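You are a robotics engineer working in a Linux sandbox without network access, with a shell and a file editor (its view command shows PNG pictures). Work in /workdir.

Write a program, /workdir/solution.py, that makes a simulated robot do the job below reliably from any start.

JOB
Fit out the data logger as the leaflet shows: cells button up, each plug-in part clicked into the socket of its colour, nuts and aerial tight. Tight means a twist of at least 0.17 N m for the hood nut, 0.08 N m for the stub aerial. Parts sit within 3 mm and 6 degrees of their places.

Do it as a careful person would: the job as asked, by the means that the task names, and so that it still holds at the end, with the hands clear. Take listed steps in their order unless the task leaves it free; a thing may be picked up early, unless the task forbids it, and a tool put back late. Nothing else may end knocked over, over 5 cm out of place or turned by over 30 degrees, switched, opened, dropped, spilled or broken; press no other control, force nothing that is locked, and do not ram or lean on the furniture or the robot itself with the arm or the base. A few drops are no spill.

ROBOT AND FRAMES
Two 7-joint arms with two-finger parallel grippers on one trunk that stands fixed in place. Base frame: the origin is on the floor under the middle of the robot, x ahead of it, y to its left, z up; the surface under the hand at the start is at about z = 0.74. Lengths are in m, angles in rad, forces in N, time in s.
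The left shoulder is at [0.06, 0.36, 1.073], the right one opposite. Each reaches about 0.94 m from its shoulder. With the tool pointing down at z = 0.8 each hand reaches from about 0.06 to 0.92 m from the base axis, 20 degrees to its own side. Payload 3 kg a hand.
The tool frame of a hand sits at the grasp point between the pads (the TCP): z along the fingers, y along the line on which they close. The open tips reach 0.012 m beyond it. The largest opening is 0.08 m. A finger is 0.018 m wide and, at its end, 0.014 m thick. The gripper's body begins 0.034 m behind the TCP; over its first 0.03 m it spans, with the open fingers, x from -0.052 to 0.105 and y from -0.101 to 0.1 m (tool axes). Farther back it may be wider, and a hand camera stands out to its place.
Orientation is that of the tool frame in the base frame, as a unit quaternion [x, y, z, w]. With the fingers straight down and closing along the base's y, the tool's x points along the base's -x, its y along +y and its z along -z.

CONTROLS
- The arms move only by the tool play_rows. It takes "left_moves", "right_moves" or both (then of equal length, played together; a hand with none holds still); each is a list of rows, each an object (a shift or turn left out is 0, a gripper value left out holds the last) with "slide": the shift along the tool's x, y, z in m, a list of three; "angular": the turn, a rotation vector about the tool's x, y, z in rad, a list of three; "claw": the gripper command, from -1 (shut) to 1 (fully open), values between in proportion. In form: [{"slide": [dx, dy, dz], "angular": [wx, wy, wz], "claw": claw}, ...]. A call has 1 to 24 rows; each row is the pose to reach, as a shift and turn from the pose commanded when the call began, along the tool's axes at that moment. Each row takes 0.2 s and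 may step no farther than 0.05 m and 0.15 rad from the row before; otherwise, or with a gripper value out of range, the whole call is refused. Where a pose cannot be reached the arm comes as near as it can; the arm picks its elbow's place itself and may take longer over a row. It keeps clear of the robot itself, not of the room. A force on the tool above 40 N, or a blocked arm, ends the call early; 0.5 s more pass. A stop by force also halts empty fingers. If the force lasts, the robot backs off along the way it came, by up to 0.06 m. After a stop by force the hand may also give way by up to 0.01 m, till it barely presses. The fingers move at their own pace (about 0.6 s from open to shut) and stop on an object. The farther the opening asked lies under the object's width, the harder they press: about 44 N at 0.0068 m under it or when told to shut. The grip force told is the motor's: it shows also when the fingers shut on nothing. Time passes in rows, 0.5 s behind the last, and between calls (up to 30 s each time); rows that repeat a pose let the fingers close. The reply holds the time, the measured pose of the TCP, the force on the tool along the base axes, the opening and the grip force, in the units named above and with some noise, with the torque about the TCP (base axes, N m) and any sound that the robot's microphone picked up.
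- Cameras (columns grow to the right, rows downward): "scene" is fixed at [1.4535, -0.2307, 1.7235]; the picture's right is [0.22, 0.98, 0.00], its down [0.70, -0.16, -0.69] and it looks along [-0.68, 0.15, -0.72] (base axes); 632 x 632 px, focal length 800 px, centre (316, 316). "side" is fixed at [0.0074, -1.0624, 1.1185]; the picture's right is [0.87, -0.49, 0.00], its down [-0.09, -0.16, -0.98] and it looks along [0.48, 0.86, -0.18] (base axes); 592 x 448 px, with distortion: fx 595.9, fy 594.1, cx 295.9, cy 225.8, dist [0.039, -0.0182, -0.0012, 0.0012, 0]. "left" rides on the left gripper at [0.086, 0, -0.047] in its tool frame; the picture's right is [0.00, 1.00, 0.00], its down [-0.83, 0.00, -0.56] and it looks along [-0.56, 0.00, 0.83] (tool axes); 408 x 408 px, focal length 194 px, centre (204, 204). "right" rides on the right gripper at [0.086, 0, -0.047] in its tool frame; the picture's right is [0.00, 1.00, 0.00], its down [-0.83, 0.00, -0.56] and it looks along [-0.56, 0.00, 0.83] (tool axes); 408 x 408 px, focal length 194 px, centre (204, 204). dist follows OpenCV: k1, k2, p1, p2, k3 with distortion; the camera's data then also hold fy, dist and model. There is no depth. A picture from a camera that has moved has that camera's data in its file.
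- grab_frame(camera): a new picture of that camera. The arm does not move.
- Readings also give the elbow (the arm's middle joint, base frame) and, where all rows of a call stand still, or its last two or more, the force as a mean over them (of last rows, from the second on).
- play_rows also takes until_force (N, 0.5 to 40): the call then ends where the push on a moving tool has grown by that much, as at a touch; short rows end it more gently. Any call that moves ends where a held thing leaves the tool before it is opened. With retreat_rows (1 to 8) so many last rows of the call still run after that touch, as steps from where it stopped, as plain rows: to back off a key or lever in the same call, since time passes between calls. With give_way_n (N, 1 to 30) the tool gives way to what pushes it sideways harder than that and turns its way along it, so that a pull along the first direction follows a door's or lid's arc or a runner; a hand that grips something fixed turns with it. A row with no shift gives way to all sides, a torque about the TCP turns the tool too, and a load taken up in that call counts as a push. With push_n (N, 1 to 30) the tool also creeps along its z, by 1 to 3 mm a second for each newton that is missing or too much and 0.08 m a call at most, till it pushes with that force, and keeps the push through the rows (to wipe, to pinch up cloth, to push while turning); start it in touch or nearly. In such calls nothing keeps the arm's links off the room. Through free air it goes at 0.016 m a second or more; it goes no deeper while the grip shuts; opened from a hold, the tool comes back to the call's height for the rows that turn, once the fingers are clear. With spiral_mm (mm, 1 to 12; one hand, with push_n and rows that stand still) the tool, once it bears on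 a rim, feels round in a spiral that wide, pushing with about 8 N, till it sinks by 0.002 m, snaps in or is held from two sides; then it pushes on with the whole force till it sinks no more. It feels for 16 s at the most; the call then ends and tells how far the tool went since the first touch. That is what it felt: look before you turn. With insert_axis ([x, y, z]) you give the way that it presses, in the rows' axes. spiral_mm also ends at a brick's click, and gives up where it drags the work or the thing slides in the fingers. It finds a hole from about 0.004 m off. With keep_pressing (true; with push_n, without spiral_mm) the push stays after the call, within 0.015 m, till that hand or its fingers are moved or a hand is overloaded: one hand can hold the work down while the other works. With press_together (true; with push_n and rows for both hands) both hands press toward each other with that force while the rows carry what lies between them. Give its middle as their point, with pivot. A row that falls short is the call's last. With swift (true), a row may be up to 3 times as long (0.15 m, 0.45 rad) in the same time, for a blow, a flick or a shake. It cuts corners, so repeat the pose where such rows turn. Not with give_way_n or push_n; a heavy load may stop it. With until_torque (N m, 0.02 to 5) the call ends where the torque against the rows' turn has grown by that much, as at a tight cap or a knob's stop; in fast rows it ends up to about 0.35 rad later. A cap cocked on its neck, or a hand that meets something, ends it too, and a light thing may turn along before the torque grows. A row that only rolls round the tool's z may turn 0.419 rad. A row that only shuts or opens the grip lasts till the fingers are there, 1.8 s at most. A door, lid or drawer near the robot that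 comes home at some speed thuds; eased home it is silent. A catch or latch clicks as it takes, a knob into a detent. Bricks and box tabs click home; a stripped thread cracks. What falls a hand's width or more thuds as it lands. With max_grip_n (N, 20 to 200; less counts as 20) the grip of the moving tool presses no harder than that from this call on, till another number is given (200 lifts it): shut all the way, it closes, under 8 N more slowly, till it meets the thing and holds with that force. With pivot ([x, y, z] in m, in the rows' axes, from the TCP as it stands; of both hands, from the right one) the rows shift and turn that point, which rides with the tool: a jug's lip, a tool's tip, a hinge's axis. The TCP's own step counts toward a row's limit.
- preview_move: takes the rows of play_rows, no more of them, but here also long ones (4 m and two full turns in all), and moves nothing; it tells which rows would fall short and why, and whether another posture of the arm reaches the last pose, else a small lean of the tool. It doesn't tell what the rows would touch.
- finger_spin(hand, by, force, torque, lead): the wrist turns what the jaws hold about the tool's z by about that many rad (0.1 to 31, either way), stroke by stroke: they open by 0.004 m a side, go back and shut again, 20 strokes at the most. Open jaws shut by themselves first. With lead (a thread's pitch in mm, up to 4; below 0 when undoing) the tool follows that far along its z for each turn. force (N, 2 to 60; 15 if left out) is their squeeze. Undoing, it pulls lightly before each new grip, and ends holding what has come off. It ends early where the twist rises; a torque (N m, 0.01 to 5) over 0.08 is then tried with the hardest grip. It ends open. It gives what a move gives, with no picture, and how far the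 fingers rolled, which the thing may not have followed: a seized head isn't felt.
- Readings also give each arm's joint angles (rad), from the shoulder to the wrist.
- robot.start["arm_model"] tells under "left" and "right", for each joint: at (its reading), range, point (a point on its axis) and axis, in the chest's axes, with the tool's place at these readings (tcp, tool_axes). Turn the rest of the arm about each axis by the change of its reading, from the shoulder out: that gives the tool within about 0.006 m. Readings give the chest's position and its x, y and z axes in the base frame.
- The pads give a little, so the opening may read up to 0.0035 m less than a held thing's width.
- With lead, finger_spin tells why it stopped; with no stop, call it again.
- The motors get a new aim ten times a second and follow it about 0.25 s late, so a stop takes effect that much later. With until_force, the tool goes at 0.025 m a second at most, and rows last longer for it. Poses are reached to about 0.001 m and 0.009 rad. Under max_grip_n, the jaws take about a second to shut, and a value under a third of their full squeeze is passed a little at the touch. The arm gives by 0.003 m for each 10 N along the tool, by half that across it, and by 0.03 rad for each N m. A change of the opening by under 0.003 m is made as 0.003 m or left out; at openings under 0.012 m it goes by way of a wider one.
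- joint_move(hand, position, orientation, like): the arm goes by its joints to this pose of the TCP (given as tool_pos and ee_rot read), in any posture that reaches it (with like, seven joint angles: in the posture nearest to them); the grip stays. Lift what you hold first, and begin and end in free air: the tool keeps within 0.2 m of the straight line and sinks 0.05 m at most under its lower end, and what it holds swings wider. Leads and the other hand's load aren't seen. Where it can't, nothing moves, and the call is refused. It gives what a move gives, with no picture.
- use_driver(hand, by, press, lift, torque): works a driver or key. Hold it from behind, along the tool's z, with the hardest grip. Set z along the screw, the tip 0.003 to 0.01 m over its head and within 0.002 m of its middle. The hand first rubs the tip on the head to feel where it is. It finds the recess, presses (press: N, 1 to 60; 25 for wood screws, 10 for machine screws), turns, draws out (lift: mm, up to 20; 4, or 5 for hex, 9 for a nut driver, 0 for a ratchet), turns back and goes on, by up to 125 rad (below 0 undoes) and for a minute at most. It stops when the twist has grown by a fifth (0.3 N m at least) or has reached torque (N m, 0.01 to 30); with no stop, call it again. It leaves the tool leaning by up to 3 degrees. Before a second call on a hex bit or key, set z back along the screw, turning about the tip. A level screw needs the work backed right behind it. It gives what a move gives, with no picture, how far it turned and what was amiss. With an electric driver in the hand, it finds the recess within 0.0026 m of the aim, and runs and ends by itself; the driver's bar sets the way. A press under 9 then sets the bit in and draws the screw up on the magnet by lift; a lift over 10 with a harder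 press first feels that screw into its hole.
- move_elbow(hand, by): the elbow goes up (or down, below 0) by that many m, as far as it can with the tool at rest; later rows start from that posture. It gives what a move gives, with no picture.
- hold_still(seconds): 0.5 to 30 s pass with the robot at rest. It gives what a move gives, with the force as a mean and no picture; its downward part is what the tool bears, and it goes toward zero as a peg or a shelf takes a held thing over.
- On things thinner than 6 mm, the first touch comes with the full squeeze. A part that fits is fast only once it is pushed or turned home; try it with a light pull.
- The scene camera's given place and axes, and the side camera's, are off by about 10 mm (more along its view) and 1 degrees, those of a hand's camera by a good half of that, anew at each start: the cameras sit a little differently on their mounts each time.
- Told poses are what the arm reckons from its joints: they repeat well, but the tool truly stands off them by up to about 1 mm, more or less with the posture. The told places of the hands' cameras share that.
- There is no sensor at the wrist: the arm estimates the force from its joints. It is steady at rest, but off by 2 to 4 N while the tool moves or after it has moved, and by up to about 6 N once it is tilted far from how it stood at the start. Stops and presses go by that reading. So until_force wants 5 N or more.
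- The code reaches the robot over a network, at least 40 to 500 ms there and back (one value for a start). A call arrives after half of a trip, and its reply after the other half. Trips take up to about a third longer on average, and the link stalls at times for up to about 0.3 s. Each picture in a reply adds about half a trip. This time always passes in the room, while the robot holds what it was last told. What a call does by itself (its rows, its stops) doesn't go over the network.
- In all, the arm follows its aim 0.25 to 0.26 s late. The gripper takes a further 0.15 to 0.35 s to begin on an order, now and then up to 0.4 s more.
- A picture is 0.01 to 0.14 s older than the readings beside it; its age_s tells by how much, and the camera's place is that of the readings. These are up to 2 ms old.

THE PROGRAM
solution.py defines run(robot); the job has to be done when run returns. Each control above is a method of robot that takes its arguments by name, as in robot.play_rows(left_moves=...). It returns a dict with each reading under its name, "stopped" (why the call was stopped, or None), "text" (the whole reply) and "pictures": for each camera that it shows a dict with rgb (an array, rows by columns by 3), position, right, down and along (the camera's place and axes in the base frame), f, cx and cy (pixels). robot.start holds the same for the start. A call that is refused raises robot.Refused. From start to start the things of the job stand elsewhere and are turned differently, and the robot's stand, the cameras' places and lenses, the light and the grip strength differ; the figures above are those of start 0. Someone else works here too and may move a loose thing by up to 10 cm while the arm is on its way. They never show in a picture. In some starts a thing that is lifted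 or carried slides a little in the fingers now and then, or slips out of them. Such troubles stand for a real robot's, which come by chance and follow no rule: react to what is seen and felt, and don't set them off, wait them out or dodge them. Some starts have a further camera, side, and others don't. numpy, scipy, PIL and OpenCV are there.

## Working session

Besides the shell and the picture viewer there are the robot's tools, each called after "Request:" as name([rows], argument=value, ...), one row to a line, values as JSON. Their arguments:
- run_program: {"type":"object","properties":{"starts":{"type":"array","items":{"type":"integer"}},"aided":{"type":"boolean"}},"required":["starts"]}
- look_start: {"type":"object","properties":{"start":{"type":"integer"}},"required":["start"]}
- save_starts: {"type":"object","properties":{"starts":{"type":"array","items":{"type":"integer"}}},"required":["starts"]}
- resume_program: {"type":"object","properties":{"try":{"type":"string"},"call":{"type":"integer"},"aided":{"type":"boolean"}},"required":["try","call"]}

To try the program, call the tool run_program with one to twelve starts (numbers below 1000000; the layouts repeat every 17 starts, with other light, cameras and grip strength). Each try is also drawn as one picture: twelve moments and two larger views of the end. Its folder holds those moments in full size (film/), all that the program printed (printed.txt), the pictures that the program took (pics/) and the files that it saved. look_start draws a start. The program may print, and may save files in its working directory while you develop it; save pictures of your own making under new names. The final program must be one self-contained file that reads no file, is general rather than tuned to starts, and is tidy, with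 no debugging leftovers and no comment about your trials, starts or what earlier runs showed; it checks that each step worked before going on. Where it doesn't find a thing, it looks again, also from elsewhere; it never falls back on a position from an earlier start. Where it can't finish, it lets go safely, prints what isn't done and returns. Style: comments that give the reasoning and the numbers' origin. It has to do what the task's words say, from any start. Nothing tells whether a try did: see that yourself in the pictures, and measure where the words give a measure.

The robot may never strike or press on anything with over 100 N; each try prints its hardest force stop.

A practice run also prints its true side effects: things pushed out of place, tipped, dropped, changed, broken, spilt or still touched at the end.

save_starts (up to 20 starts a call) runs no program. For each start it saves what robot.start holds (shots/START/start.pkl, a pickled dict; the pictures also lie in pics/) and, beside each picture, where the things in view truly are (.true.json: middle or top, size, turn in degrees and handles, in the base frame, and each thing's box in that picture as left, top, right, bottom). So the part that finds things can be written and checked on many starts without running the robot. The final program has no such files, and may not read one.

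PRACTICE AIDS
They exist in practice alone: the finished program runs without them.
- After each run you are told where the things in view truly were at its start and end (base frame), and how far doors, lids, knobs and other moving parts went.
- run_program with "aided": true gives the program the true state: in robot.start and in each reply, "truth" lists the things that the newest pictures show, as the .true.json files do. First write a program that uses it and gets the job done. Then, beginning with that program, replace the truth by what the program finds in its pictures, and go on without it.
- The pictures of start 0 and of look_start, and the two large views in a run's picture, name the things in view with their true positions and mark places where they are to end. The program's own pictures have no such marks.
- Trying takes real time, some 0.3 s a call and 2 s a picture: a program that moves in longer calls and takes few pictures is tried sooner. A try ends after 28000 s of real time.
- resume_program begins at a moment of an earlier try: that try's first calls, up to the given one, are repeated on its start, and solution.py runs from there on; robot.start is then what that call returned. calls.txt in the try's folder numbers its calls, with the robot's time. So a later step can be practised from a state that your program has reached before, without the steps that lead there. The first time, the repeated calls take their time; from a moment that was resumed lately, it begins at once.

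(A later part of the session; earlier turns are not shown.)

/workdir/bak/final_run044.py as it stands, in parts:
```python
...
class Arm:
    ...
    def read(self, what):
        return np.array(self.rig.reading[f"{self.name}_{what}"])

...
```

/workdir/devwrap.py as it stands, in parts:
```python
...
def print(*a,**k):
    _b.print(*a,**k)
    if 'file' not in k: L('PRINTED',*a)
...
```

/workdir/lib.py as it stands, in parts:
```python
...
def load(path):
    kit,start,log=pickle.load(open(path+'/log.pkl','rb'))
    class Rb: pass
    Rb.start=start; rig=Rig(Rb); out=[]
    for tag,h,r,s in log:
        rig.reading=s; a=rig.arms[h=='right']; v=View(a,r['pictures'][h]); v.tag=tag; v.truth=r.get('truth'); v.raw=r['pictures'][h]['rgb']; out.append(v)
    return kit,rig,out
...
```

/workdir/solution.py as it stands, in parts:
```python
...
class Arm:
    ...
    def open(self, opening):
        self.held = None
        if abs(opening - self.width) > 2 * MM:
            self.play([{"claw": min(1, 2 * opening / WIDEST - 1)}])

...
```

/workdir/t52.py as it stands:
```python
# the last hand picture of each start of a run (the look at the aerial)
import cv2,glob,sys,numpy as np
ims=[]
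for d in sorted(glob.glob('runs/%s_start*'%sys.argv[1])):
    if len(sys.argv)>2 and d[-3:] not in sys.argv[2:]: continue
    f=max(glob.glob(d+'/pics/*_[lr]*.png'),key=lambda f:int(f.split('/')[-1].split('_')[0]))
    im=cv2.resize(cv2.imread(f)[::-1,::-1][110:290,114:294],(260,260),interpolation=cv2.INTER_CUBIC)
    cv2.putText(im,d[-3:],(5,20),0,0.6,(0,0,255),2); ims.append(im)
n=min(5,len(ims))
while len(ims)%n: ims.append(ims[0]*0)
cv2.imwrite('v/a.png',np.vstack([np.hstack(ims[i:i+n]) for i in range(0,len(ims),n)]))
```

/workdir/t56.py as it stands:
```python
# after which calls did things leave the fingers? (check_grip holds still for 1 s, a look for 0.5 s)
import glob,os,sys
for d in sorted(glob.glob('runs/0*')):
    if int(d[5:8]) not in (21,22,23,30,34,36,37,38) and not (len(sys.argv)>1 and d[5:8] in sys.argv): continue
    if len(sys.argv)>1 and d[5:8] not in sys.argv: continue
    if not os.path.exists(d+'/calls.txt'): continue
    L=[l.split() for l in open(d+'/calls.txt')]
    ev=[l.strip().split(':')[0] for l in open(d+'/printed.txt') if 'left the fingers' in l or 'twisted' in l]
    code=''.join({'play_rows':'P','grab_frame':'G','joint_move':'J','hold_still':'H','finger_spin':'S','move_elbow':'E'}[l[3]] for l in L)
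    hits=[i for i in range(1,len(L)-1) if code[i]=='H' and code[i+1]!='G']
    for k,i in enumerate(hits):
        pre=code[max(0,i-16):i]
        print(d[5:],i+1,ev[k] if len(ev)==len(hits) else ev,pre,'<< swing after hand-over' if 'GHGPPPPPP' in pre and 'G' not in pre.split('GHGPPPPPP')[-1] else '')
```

```bash
cd /workdir && md5sum solution.py; python t56.py 045; python t52.py 045; cp v/a.png v/aerials045.png; python - <<'E'
import cv2,glob,json,numpy as np
d='runs/045_start190/'
fs=sorted(glob.glob(d+'pics/*.png'),key=lambda f:int(f.split('/')[-1].split('_')[0]))
L=[l.split() for l in open(d+'calls.txt')]
code=''.join({'play_rows':'P','grab_frame':'G','joint_move':'J','hold_still':'H','finger_spin':'S','move_elbow':'E'}[l[3]] for l in L)
i=[i for i in range(1,len(L)-1) if code[i]=='H' and code[i+1]!='G'][0]+1
print(' '.join(f'{l[0]}:{l[1]}:{c}' for l,c in list(zip(L,code))[i-32:i+14]))
grabs=[l for l in L if l[3]=='grab_frame']
fs=[f for f in fs if not f.split('/')[-1].startswith('000')]
ims=[]
for f,g in zip(fs,grabs):
    if i-32<int(g[0])<i+22:
        j=json.load(open(f[:-3]+'json')); print(g[0],f.split('/')[-1],j['position'],j['along'])
        im=cv2.imread(f)[::-1,::-1].copy()
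        cv2.putText(im,g[0]+' '+f.split('_')[-1][0],(5,20),0,0.6,(0,0,255),2); ims.append(im)
n=4
while len(ims)%n: ims.append(ims[0]*0)
cv2.imwrite('v/a.png',np.vstack([np.hstack(ims[i:i+n]) for i in range(0,len(ims),n)]))
E
```

```text
7bff5937326045cc81ef4af5ee828722  solution.py
045_start188 113 cell 2 HGJHGPJHGPPPPPJP 
045_start188 361 blue plug GJHGJHGPJHGPPPPJ 
045_start188 724 memory module JHGJHGPJHGPPPPPJ 
045_start190 524 red plug GJHGJHGPJHGPPPPJ 
045_start192 623 memory module GJHGJHGPJHGPPPPJ 
045_start192 699 memory module GJHGJHGPJHGPPPPJ 
045_start192 897 hood GJHGJHGPJHGPPPPP 
045_start193 241 circuit board JHGJHGPJHGPPPPPJ 
045_start194 415 white plug PHGJHGPJHGPPPPPJ 
045_start194 926 hood GJHGJHGPJHGPPPPP 
493:708.7:P 494:711.5:J 495:712.7:P 496:713.8:H 497:713.8:G 498:715.0:P 499:717.0:P 500:722.0:P 501:722.7:P 502:723.7:P 503:724.6:P 504:726.0:P 505:728.7:J 506:731.1:J 507:732.2:H 508:732.2:G 509:734.1:J 510:735.2:H 511:735.2:G 512:737.1:J 513:738.2:H 514:738.2:G 515:740.3:P 516:743.4:J 517:744.5:H 518:744.5:G 519:745.8:P 520:747.3:P 521:748.4:P 522:750.0:P 523:753.4:J 524:755.0:H 525:756.4:P 526:758.6:J 527:759.6:H 528:759.7:G 529:761.5:J 530:762.5:H 531:762.6:G 532:765.0:J 533:766.0:H 534:766.0:G 535:769.0:J 536:770.0:H 537:770.1:G 538:771.4:J
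497 544_left.png [0.5749, 0.1255, 0.8681] [-0.0116, -0.5632, -0.8262]
508 555_right.png [0.4358, -0.2993, 0.8849] [0.5612, 0.0001, -0.8277]
511 558_right.png [0.5276, -0.3597, 0.919] [0.0748, 0.0001, -0.9972]
514 561_right.png [0.436, -0.4198, 0.8843] [0.5635, -0.0009, -0.8261]
518 565_right.png [0.5014, -0.2549, 0.8514] [-0.0206, -0.5646, -0.8251]
528 577_right.png [0.3606, 0.0061, 0.9614] [0.5637, 0.002, -0.826]
531 580_right.png [0.5148, -0.0962, 0.9787] [0.0763, 0.0004, -0.9971]
534 583_right.png [0.3606, -0.198, 0.9612] [0.56, 0.0021, -0.8285]
537 586_left.png [0.5753, 0.2895, 0.9838] [0.5621, -0.0022, -0.8271]
540 589_left.png [0.475, 0.2307, 0.9834] [0.5619, -0.0026, -0.8272]
544 593_left.png [0.6246, 0.0196, 0.9841] [0.5614, -0.0032, -0.8275]
```

View /workdir/v/aerials045.png

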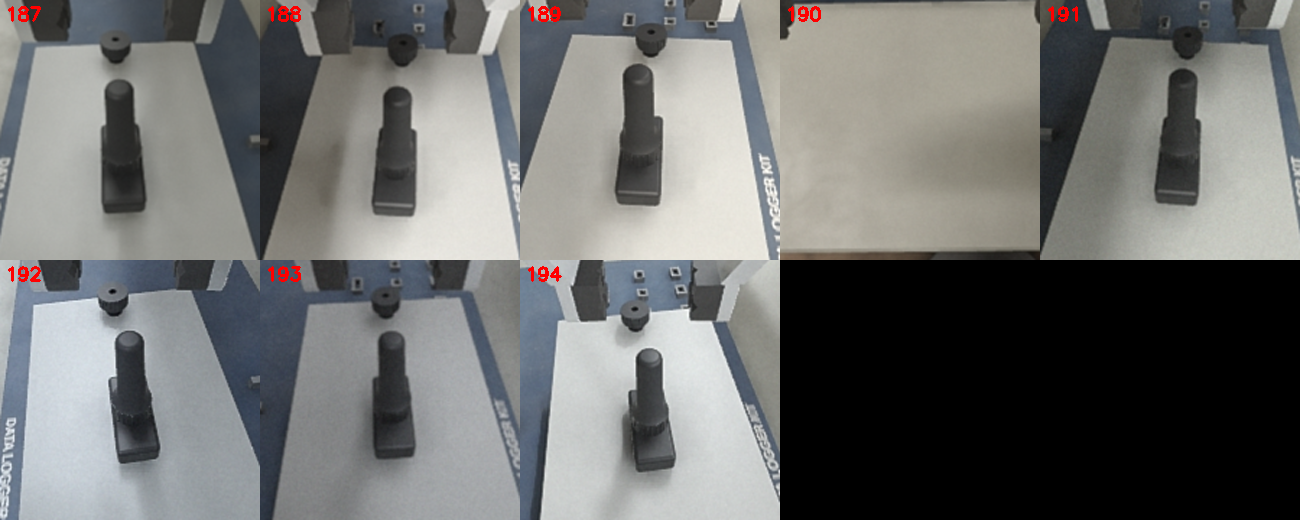

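View /workdir/v/a.png

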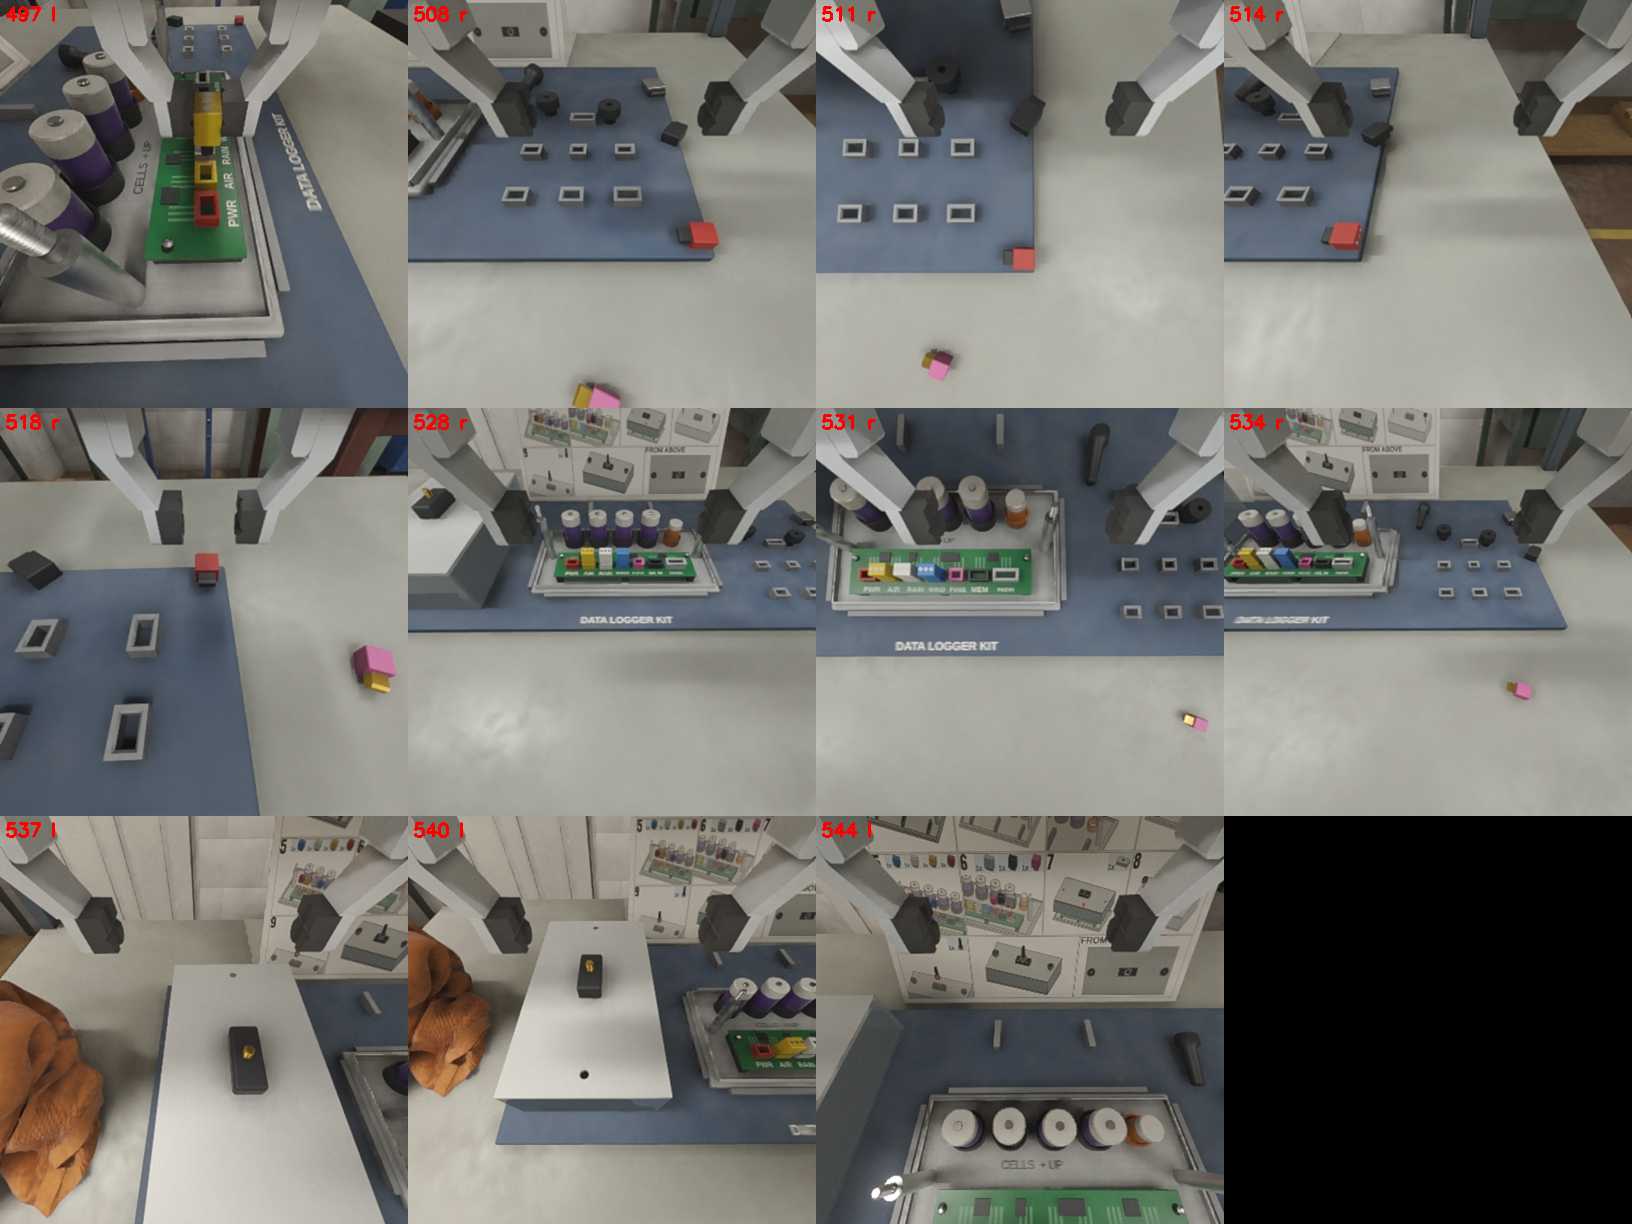

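```bash
cd /workdir && cat > solution.py <<'E'
def run(robot):
    print(robot.start["text"])
    print([(t["name"], t["centre"]) for t in robot.start.get("truth", []) if "plug" in t["name"]])
    r = robot.grab_frame(camera="scene")
    print([(t["name"], t["centre"]) for t in r.get("truth", []) if "plug" in t["name"]])
E
```

```text
(no output)
```

Request:
resume_program(try="045_start190", call=523, aided=true)

```text
start 190: the program ran to its end; ended at 753 s after 1 calls; force stops 0; side effects: logger red on the floor; picture: runs/046_start190/film.png
truly, at the start (base frame, m): lithium cell middle [0.786, -0.158, 0.775], turned -178.0 degrees; lithium cell middle [0.639, -0.179, 0.775], turned -116.0 degrees; lithium cell middle [0.859, -0.288, 0.765], turned -99.0 degrees; lithium cell middle [0.791, -0.362, 0.775], turned 86.0 degrees; desiccant canister middle [0.673, -0.35, 0.768], turned 107.0 degrees; circuit board middle [0.757, -0.01, 0.768], turned -90.0 degrees; logger hood middle [0.645, 0.255, 0.797], turned 0.0 degrees; terminal plug middle [0.499, -0.357, 0.756], turned -2.0 degrees; terminal plug middle [0.548, -0.181, 0.756], turned -134.0 degrees; terminal plug middle [0.414, -0.215, 0.746], turned -107.0 degrees; terminal plug middle [0.487, -0.208, 0.756], turned -144.0 degrees; blade fuse middle [0.412, -0.289, 0.746], turned -21.0 degrees; memory module middle [0.62, -0.365, 0.756], turned -125.0 degrees; radio module middle [0.717, -0.355, 0.756], turned 102.0 degrees; hood nut middle [0.667, -0.223, 0.76], turned 78.0 degrees; hood nut middle [0.65, -0.295, 0.76], turned -84.0 degrees
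truly, at the end (base frame, m): lithium cell middle [0.646, 0.029, 0.784], turned -138.0 degrees; lithium cell middle [0.646, -0.05, 0.784], turned -75.0 degrees; lithium cell middle [0.645, -0.011, 0.784], turned -40.0 degrees; lithium cell middle [0.646, 0.069, 0.784], turned 148.0 degrees; desiccant canister middle [0.646, -0.09, 0.776], turned 136.0 degrees; circuit board middle [0.578, -0.009, 0.776], turned -90.0 degrees; logger hood middle [0.645, 0.255, 0.797], turned 0.0 degrees; terminal plug middle [0.171, -0.202, 0.5], turned 145.0 degrees; terminal plug middle [0.572, 0.04, 0.786], turned 90.0 degrees; terminal plug middle [0.572, 0.017, 0.786], turned 89.0 degrees; terminal plug middle [0.572, -0.006, 0.786], turned 89.0 degrees; blade fuse middle [0.412, -0.289, 0.746], turned -21.0 degrees; memory module middle [0.62, -0.366, 0.756], turned -125.0 degrees; radio module middle [0.717, -0.355, 0.756], turned 102.0 degrees; hood nut middle [0.667, -0.223, 0.76], turned 78.0 degrees; hood nut middle [0.65, -0.295, 0.76], turned -84.0 degrees
time_s: 753.2
left_tool_pos: [0.3395, 0.4705, 0.9996]
left_ee_rot: [-0.001, 1.0, -0.002, 0.0]
left_contact_force: [-1.3, 0.0, 0.0]
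left_wrist_torque: [0.0, -0.07, -0.01]
left_width: 0.08
left_gripper_force: 0.1
left_joint angles: [-0.367, -0.721, -0.01, 2.916, -0.005, 0.946, -0.37]
left_elbow: [-0.0769, 0.308, 1.365]
right_tool_pos: [0.459, -0.1093, 0.8887]
right_ee_rot: [-0.409, 0.913, 0.0, 0.0]
right_contact_force: [-1.8, 1.2, -0.3]
right_wrist_torque: [-0.17, -0.09, -0.09]
right_width: 0.0
right_gripper_force: 19.8
right_joint angles: [0.468, 0.096, 0.089, 2.496, -0.014, 0.55, -0.272]
right_elbow: [0.1566, -0.3031, 1.3799]
chest position: [-0.0007, 0.0008, 1.073]
chest axes: [[1.0, 0.0001, 0.0007], [-0.0001, 1.0, -0.0006], [-0.0007, 0.0006, 1.0]]
heard: thud
stopped (right hand): the held thing left the tool; the commanded pose is now the measured one
[('terminal plug', [0.175, -0.193, 0.657]), ('terminal plug', [0.572, 0.04, 0.786]), ('terminal plug', [0.572, 0.017, 0.786]), ('terminal plug', [0.572, -0.006, 0.786])]
[('terminal plug', [0.171, -0.197, 0.594]), ('terminal plug', [0.572, 0.04, 0.786]), ('terminal plug', [0.572, 0.017, 0.786]), ('terminal plug', [0.572, -0.006, 0.786])]
```

```bash
cd /workdir && cp bak/final_run044.py solution.py && md5sum solution.py
```

```text
7bff5937326045cc81ef4af5ee828722  solution.py
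```

```bash
cd /workdir && md5sum solution.py bak/final_run044.py runs/044_start197/solution.py runs/045_start190/solution.py; ls stop.txt hook.py resume.pkl 2>&1 | cut -c1-60; python -c "import ast;ast.parse(open('solution.py').read())" && sed -n 1,32p solution.py; grep -n "TWISTS =" -B2 solution.py; echo "-- leftovers:"; grep -niE "truth|pickle|debug|\btrial|start [0-9]|run 0[0-9]|imwrite|[^.]open\(" solution.py; echo "-- falls:"; grep -c "left the fingers" runs/04[45]_*/printed.txt | tr '\n' ' '; cat runs/04[45]_*/printed.txt | grep -c "left the fingers"
```

```text
7bff5937326045cc81ef4af5ee828722  solution.py
7bff5937326045cc81ef4af5ee828722  bak/final_run044.py
7bff5937326045cc81ef4af5ee828722  runs/044_start197/solution.py
7bff5937326045cc81ef4af5ee828722  runs/045_start190/solution.py
ls: cannot access 'stop.txt': No such file or directory
ls: cannot access 'hook.py': No such file or directory
ls: cannot access 'resume.pkl': No such file or directory
"""Fits out the data logger as its leaflet shows.

All that the robot knows of the table comes from its two hand cameras, which it first calibrates on
the logger's base. Every part has a small model of coloured solids that is matched to the pictures,
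and the same models keep the hands clear of everything else.

Each step takes a close look at its part and picks it up. A part that doesn't stand upright is passed
from one hand to the other to right it, and one that is hemmed in is first moved to a free place. The
part is measured in the fingers, felt into its seat, and pushed or turned home. A click, the twist or
another look confirms the step. After any trouble the robot puts down what it holds and looks again.

Poses are 4 x 4 matrices in the base frame, in metres.
"""

import itertools
from contextlib import suppress
from functools import cached_property, lru_cache, partial

import cv2
import numpy as np
from scipy.spatial.transform import Rotation

MM = 0.001
DEG = np.pi / 180
X, Y, Z = np.eye(3)


# ---------------------------------------------------------------- rigid motions

def unit(v):
    return v / (np.linalg.norm(v, axis=-1, keepdims=True) + 1e-12)

1925-
1926-# The twist to reach in N m: half as much again as asked for, since the wrist only estimates it.
1927:TWISTS = {NUT: 0.25, AERIAL: 0.12}
-- leftovers:
829:    def open(self, opening):
-- falls:
runs/044_start195/printed.txt:3 runs/044_start196/printed.txt:0 runs/044_start197/printed.txt:0 runs/044_start198/printed.txt:0 runs/044_start199/printed.txt:0 runs/044_start200/printed.txt:4 runs/044_start201/printed.txt:1 runs/044_start202/printed.txt:1 runs/044_start203/printed.txt:1 runs/045_start187/printed.txt:0 runs/045_start188/printed.txt:3 runs/045_start189/printed.txt:0 runs/045_start190/printed.txt:1 runs/045_start191/printed.txt:0 runs/045_start192/printed.txt:3 runs/045_start193/printed.txt:1 runs/045_start194/printed.txt:2 20
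```

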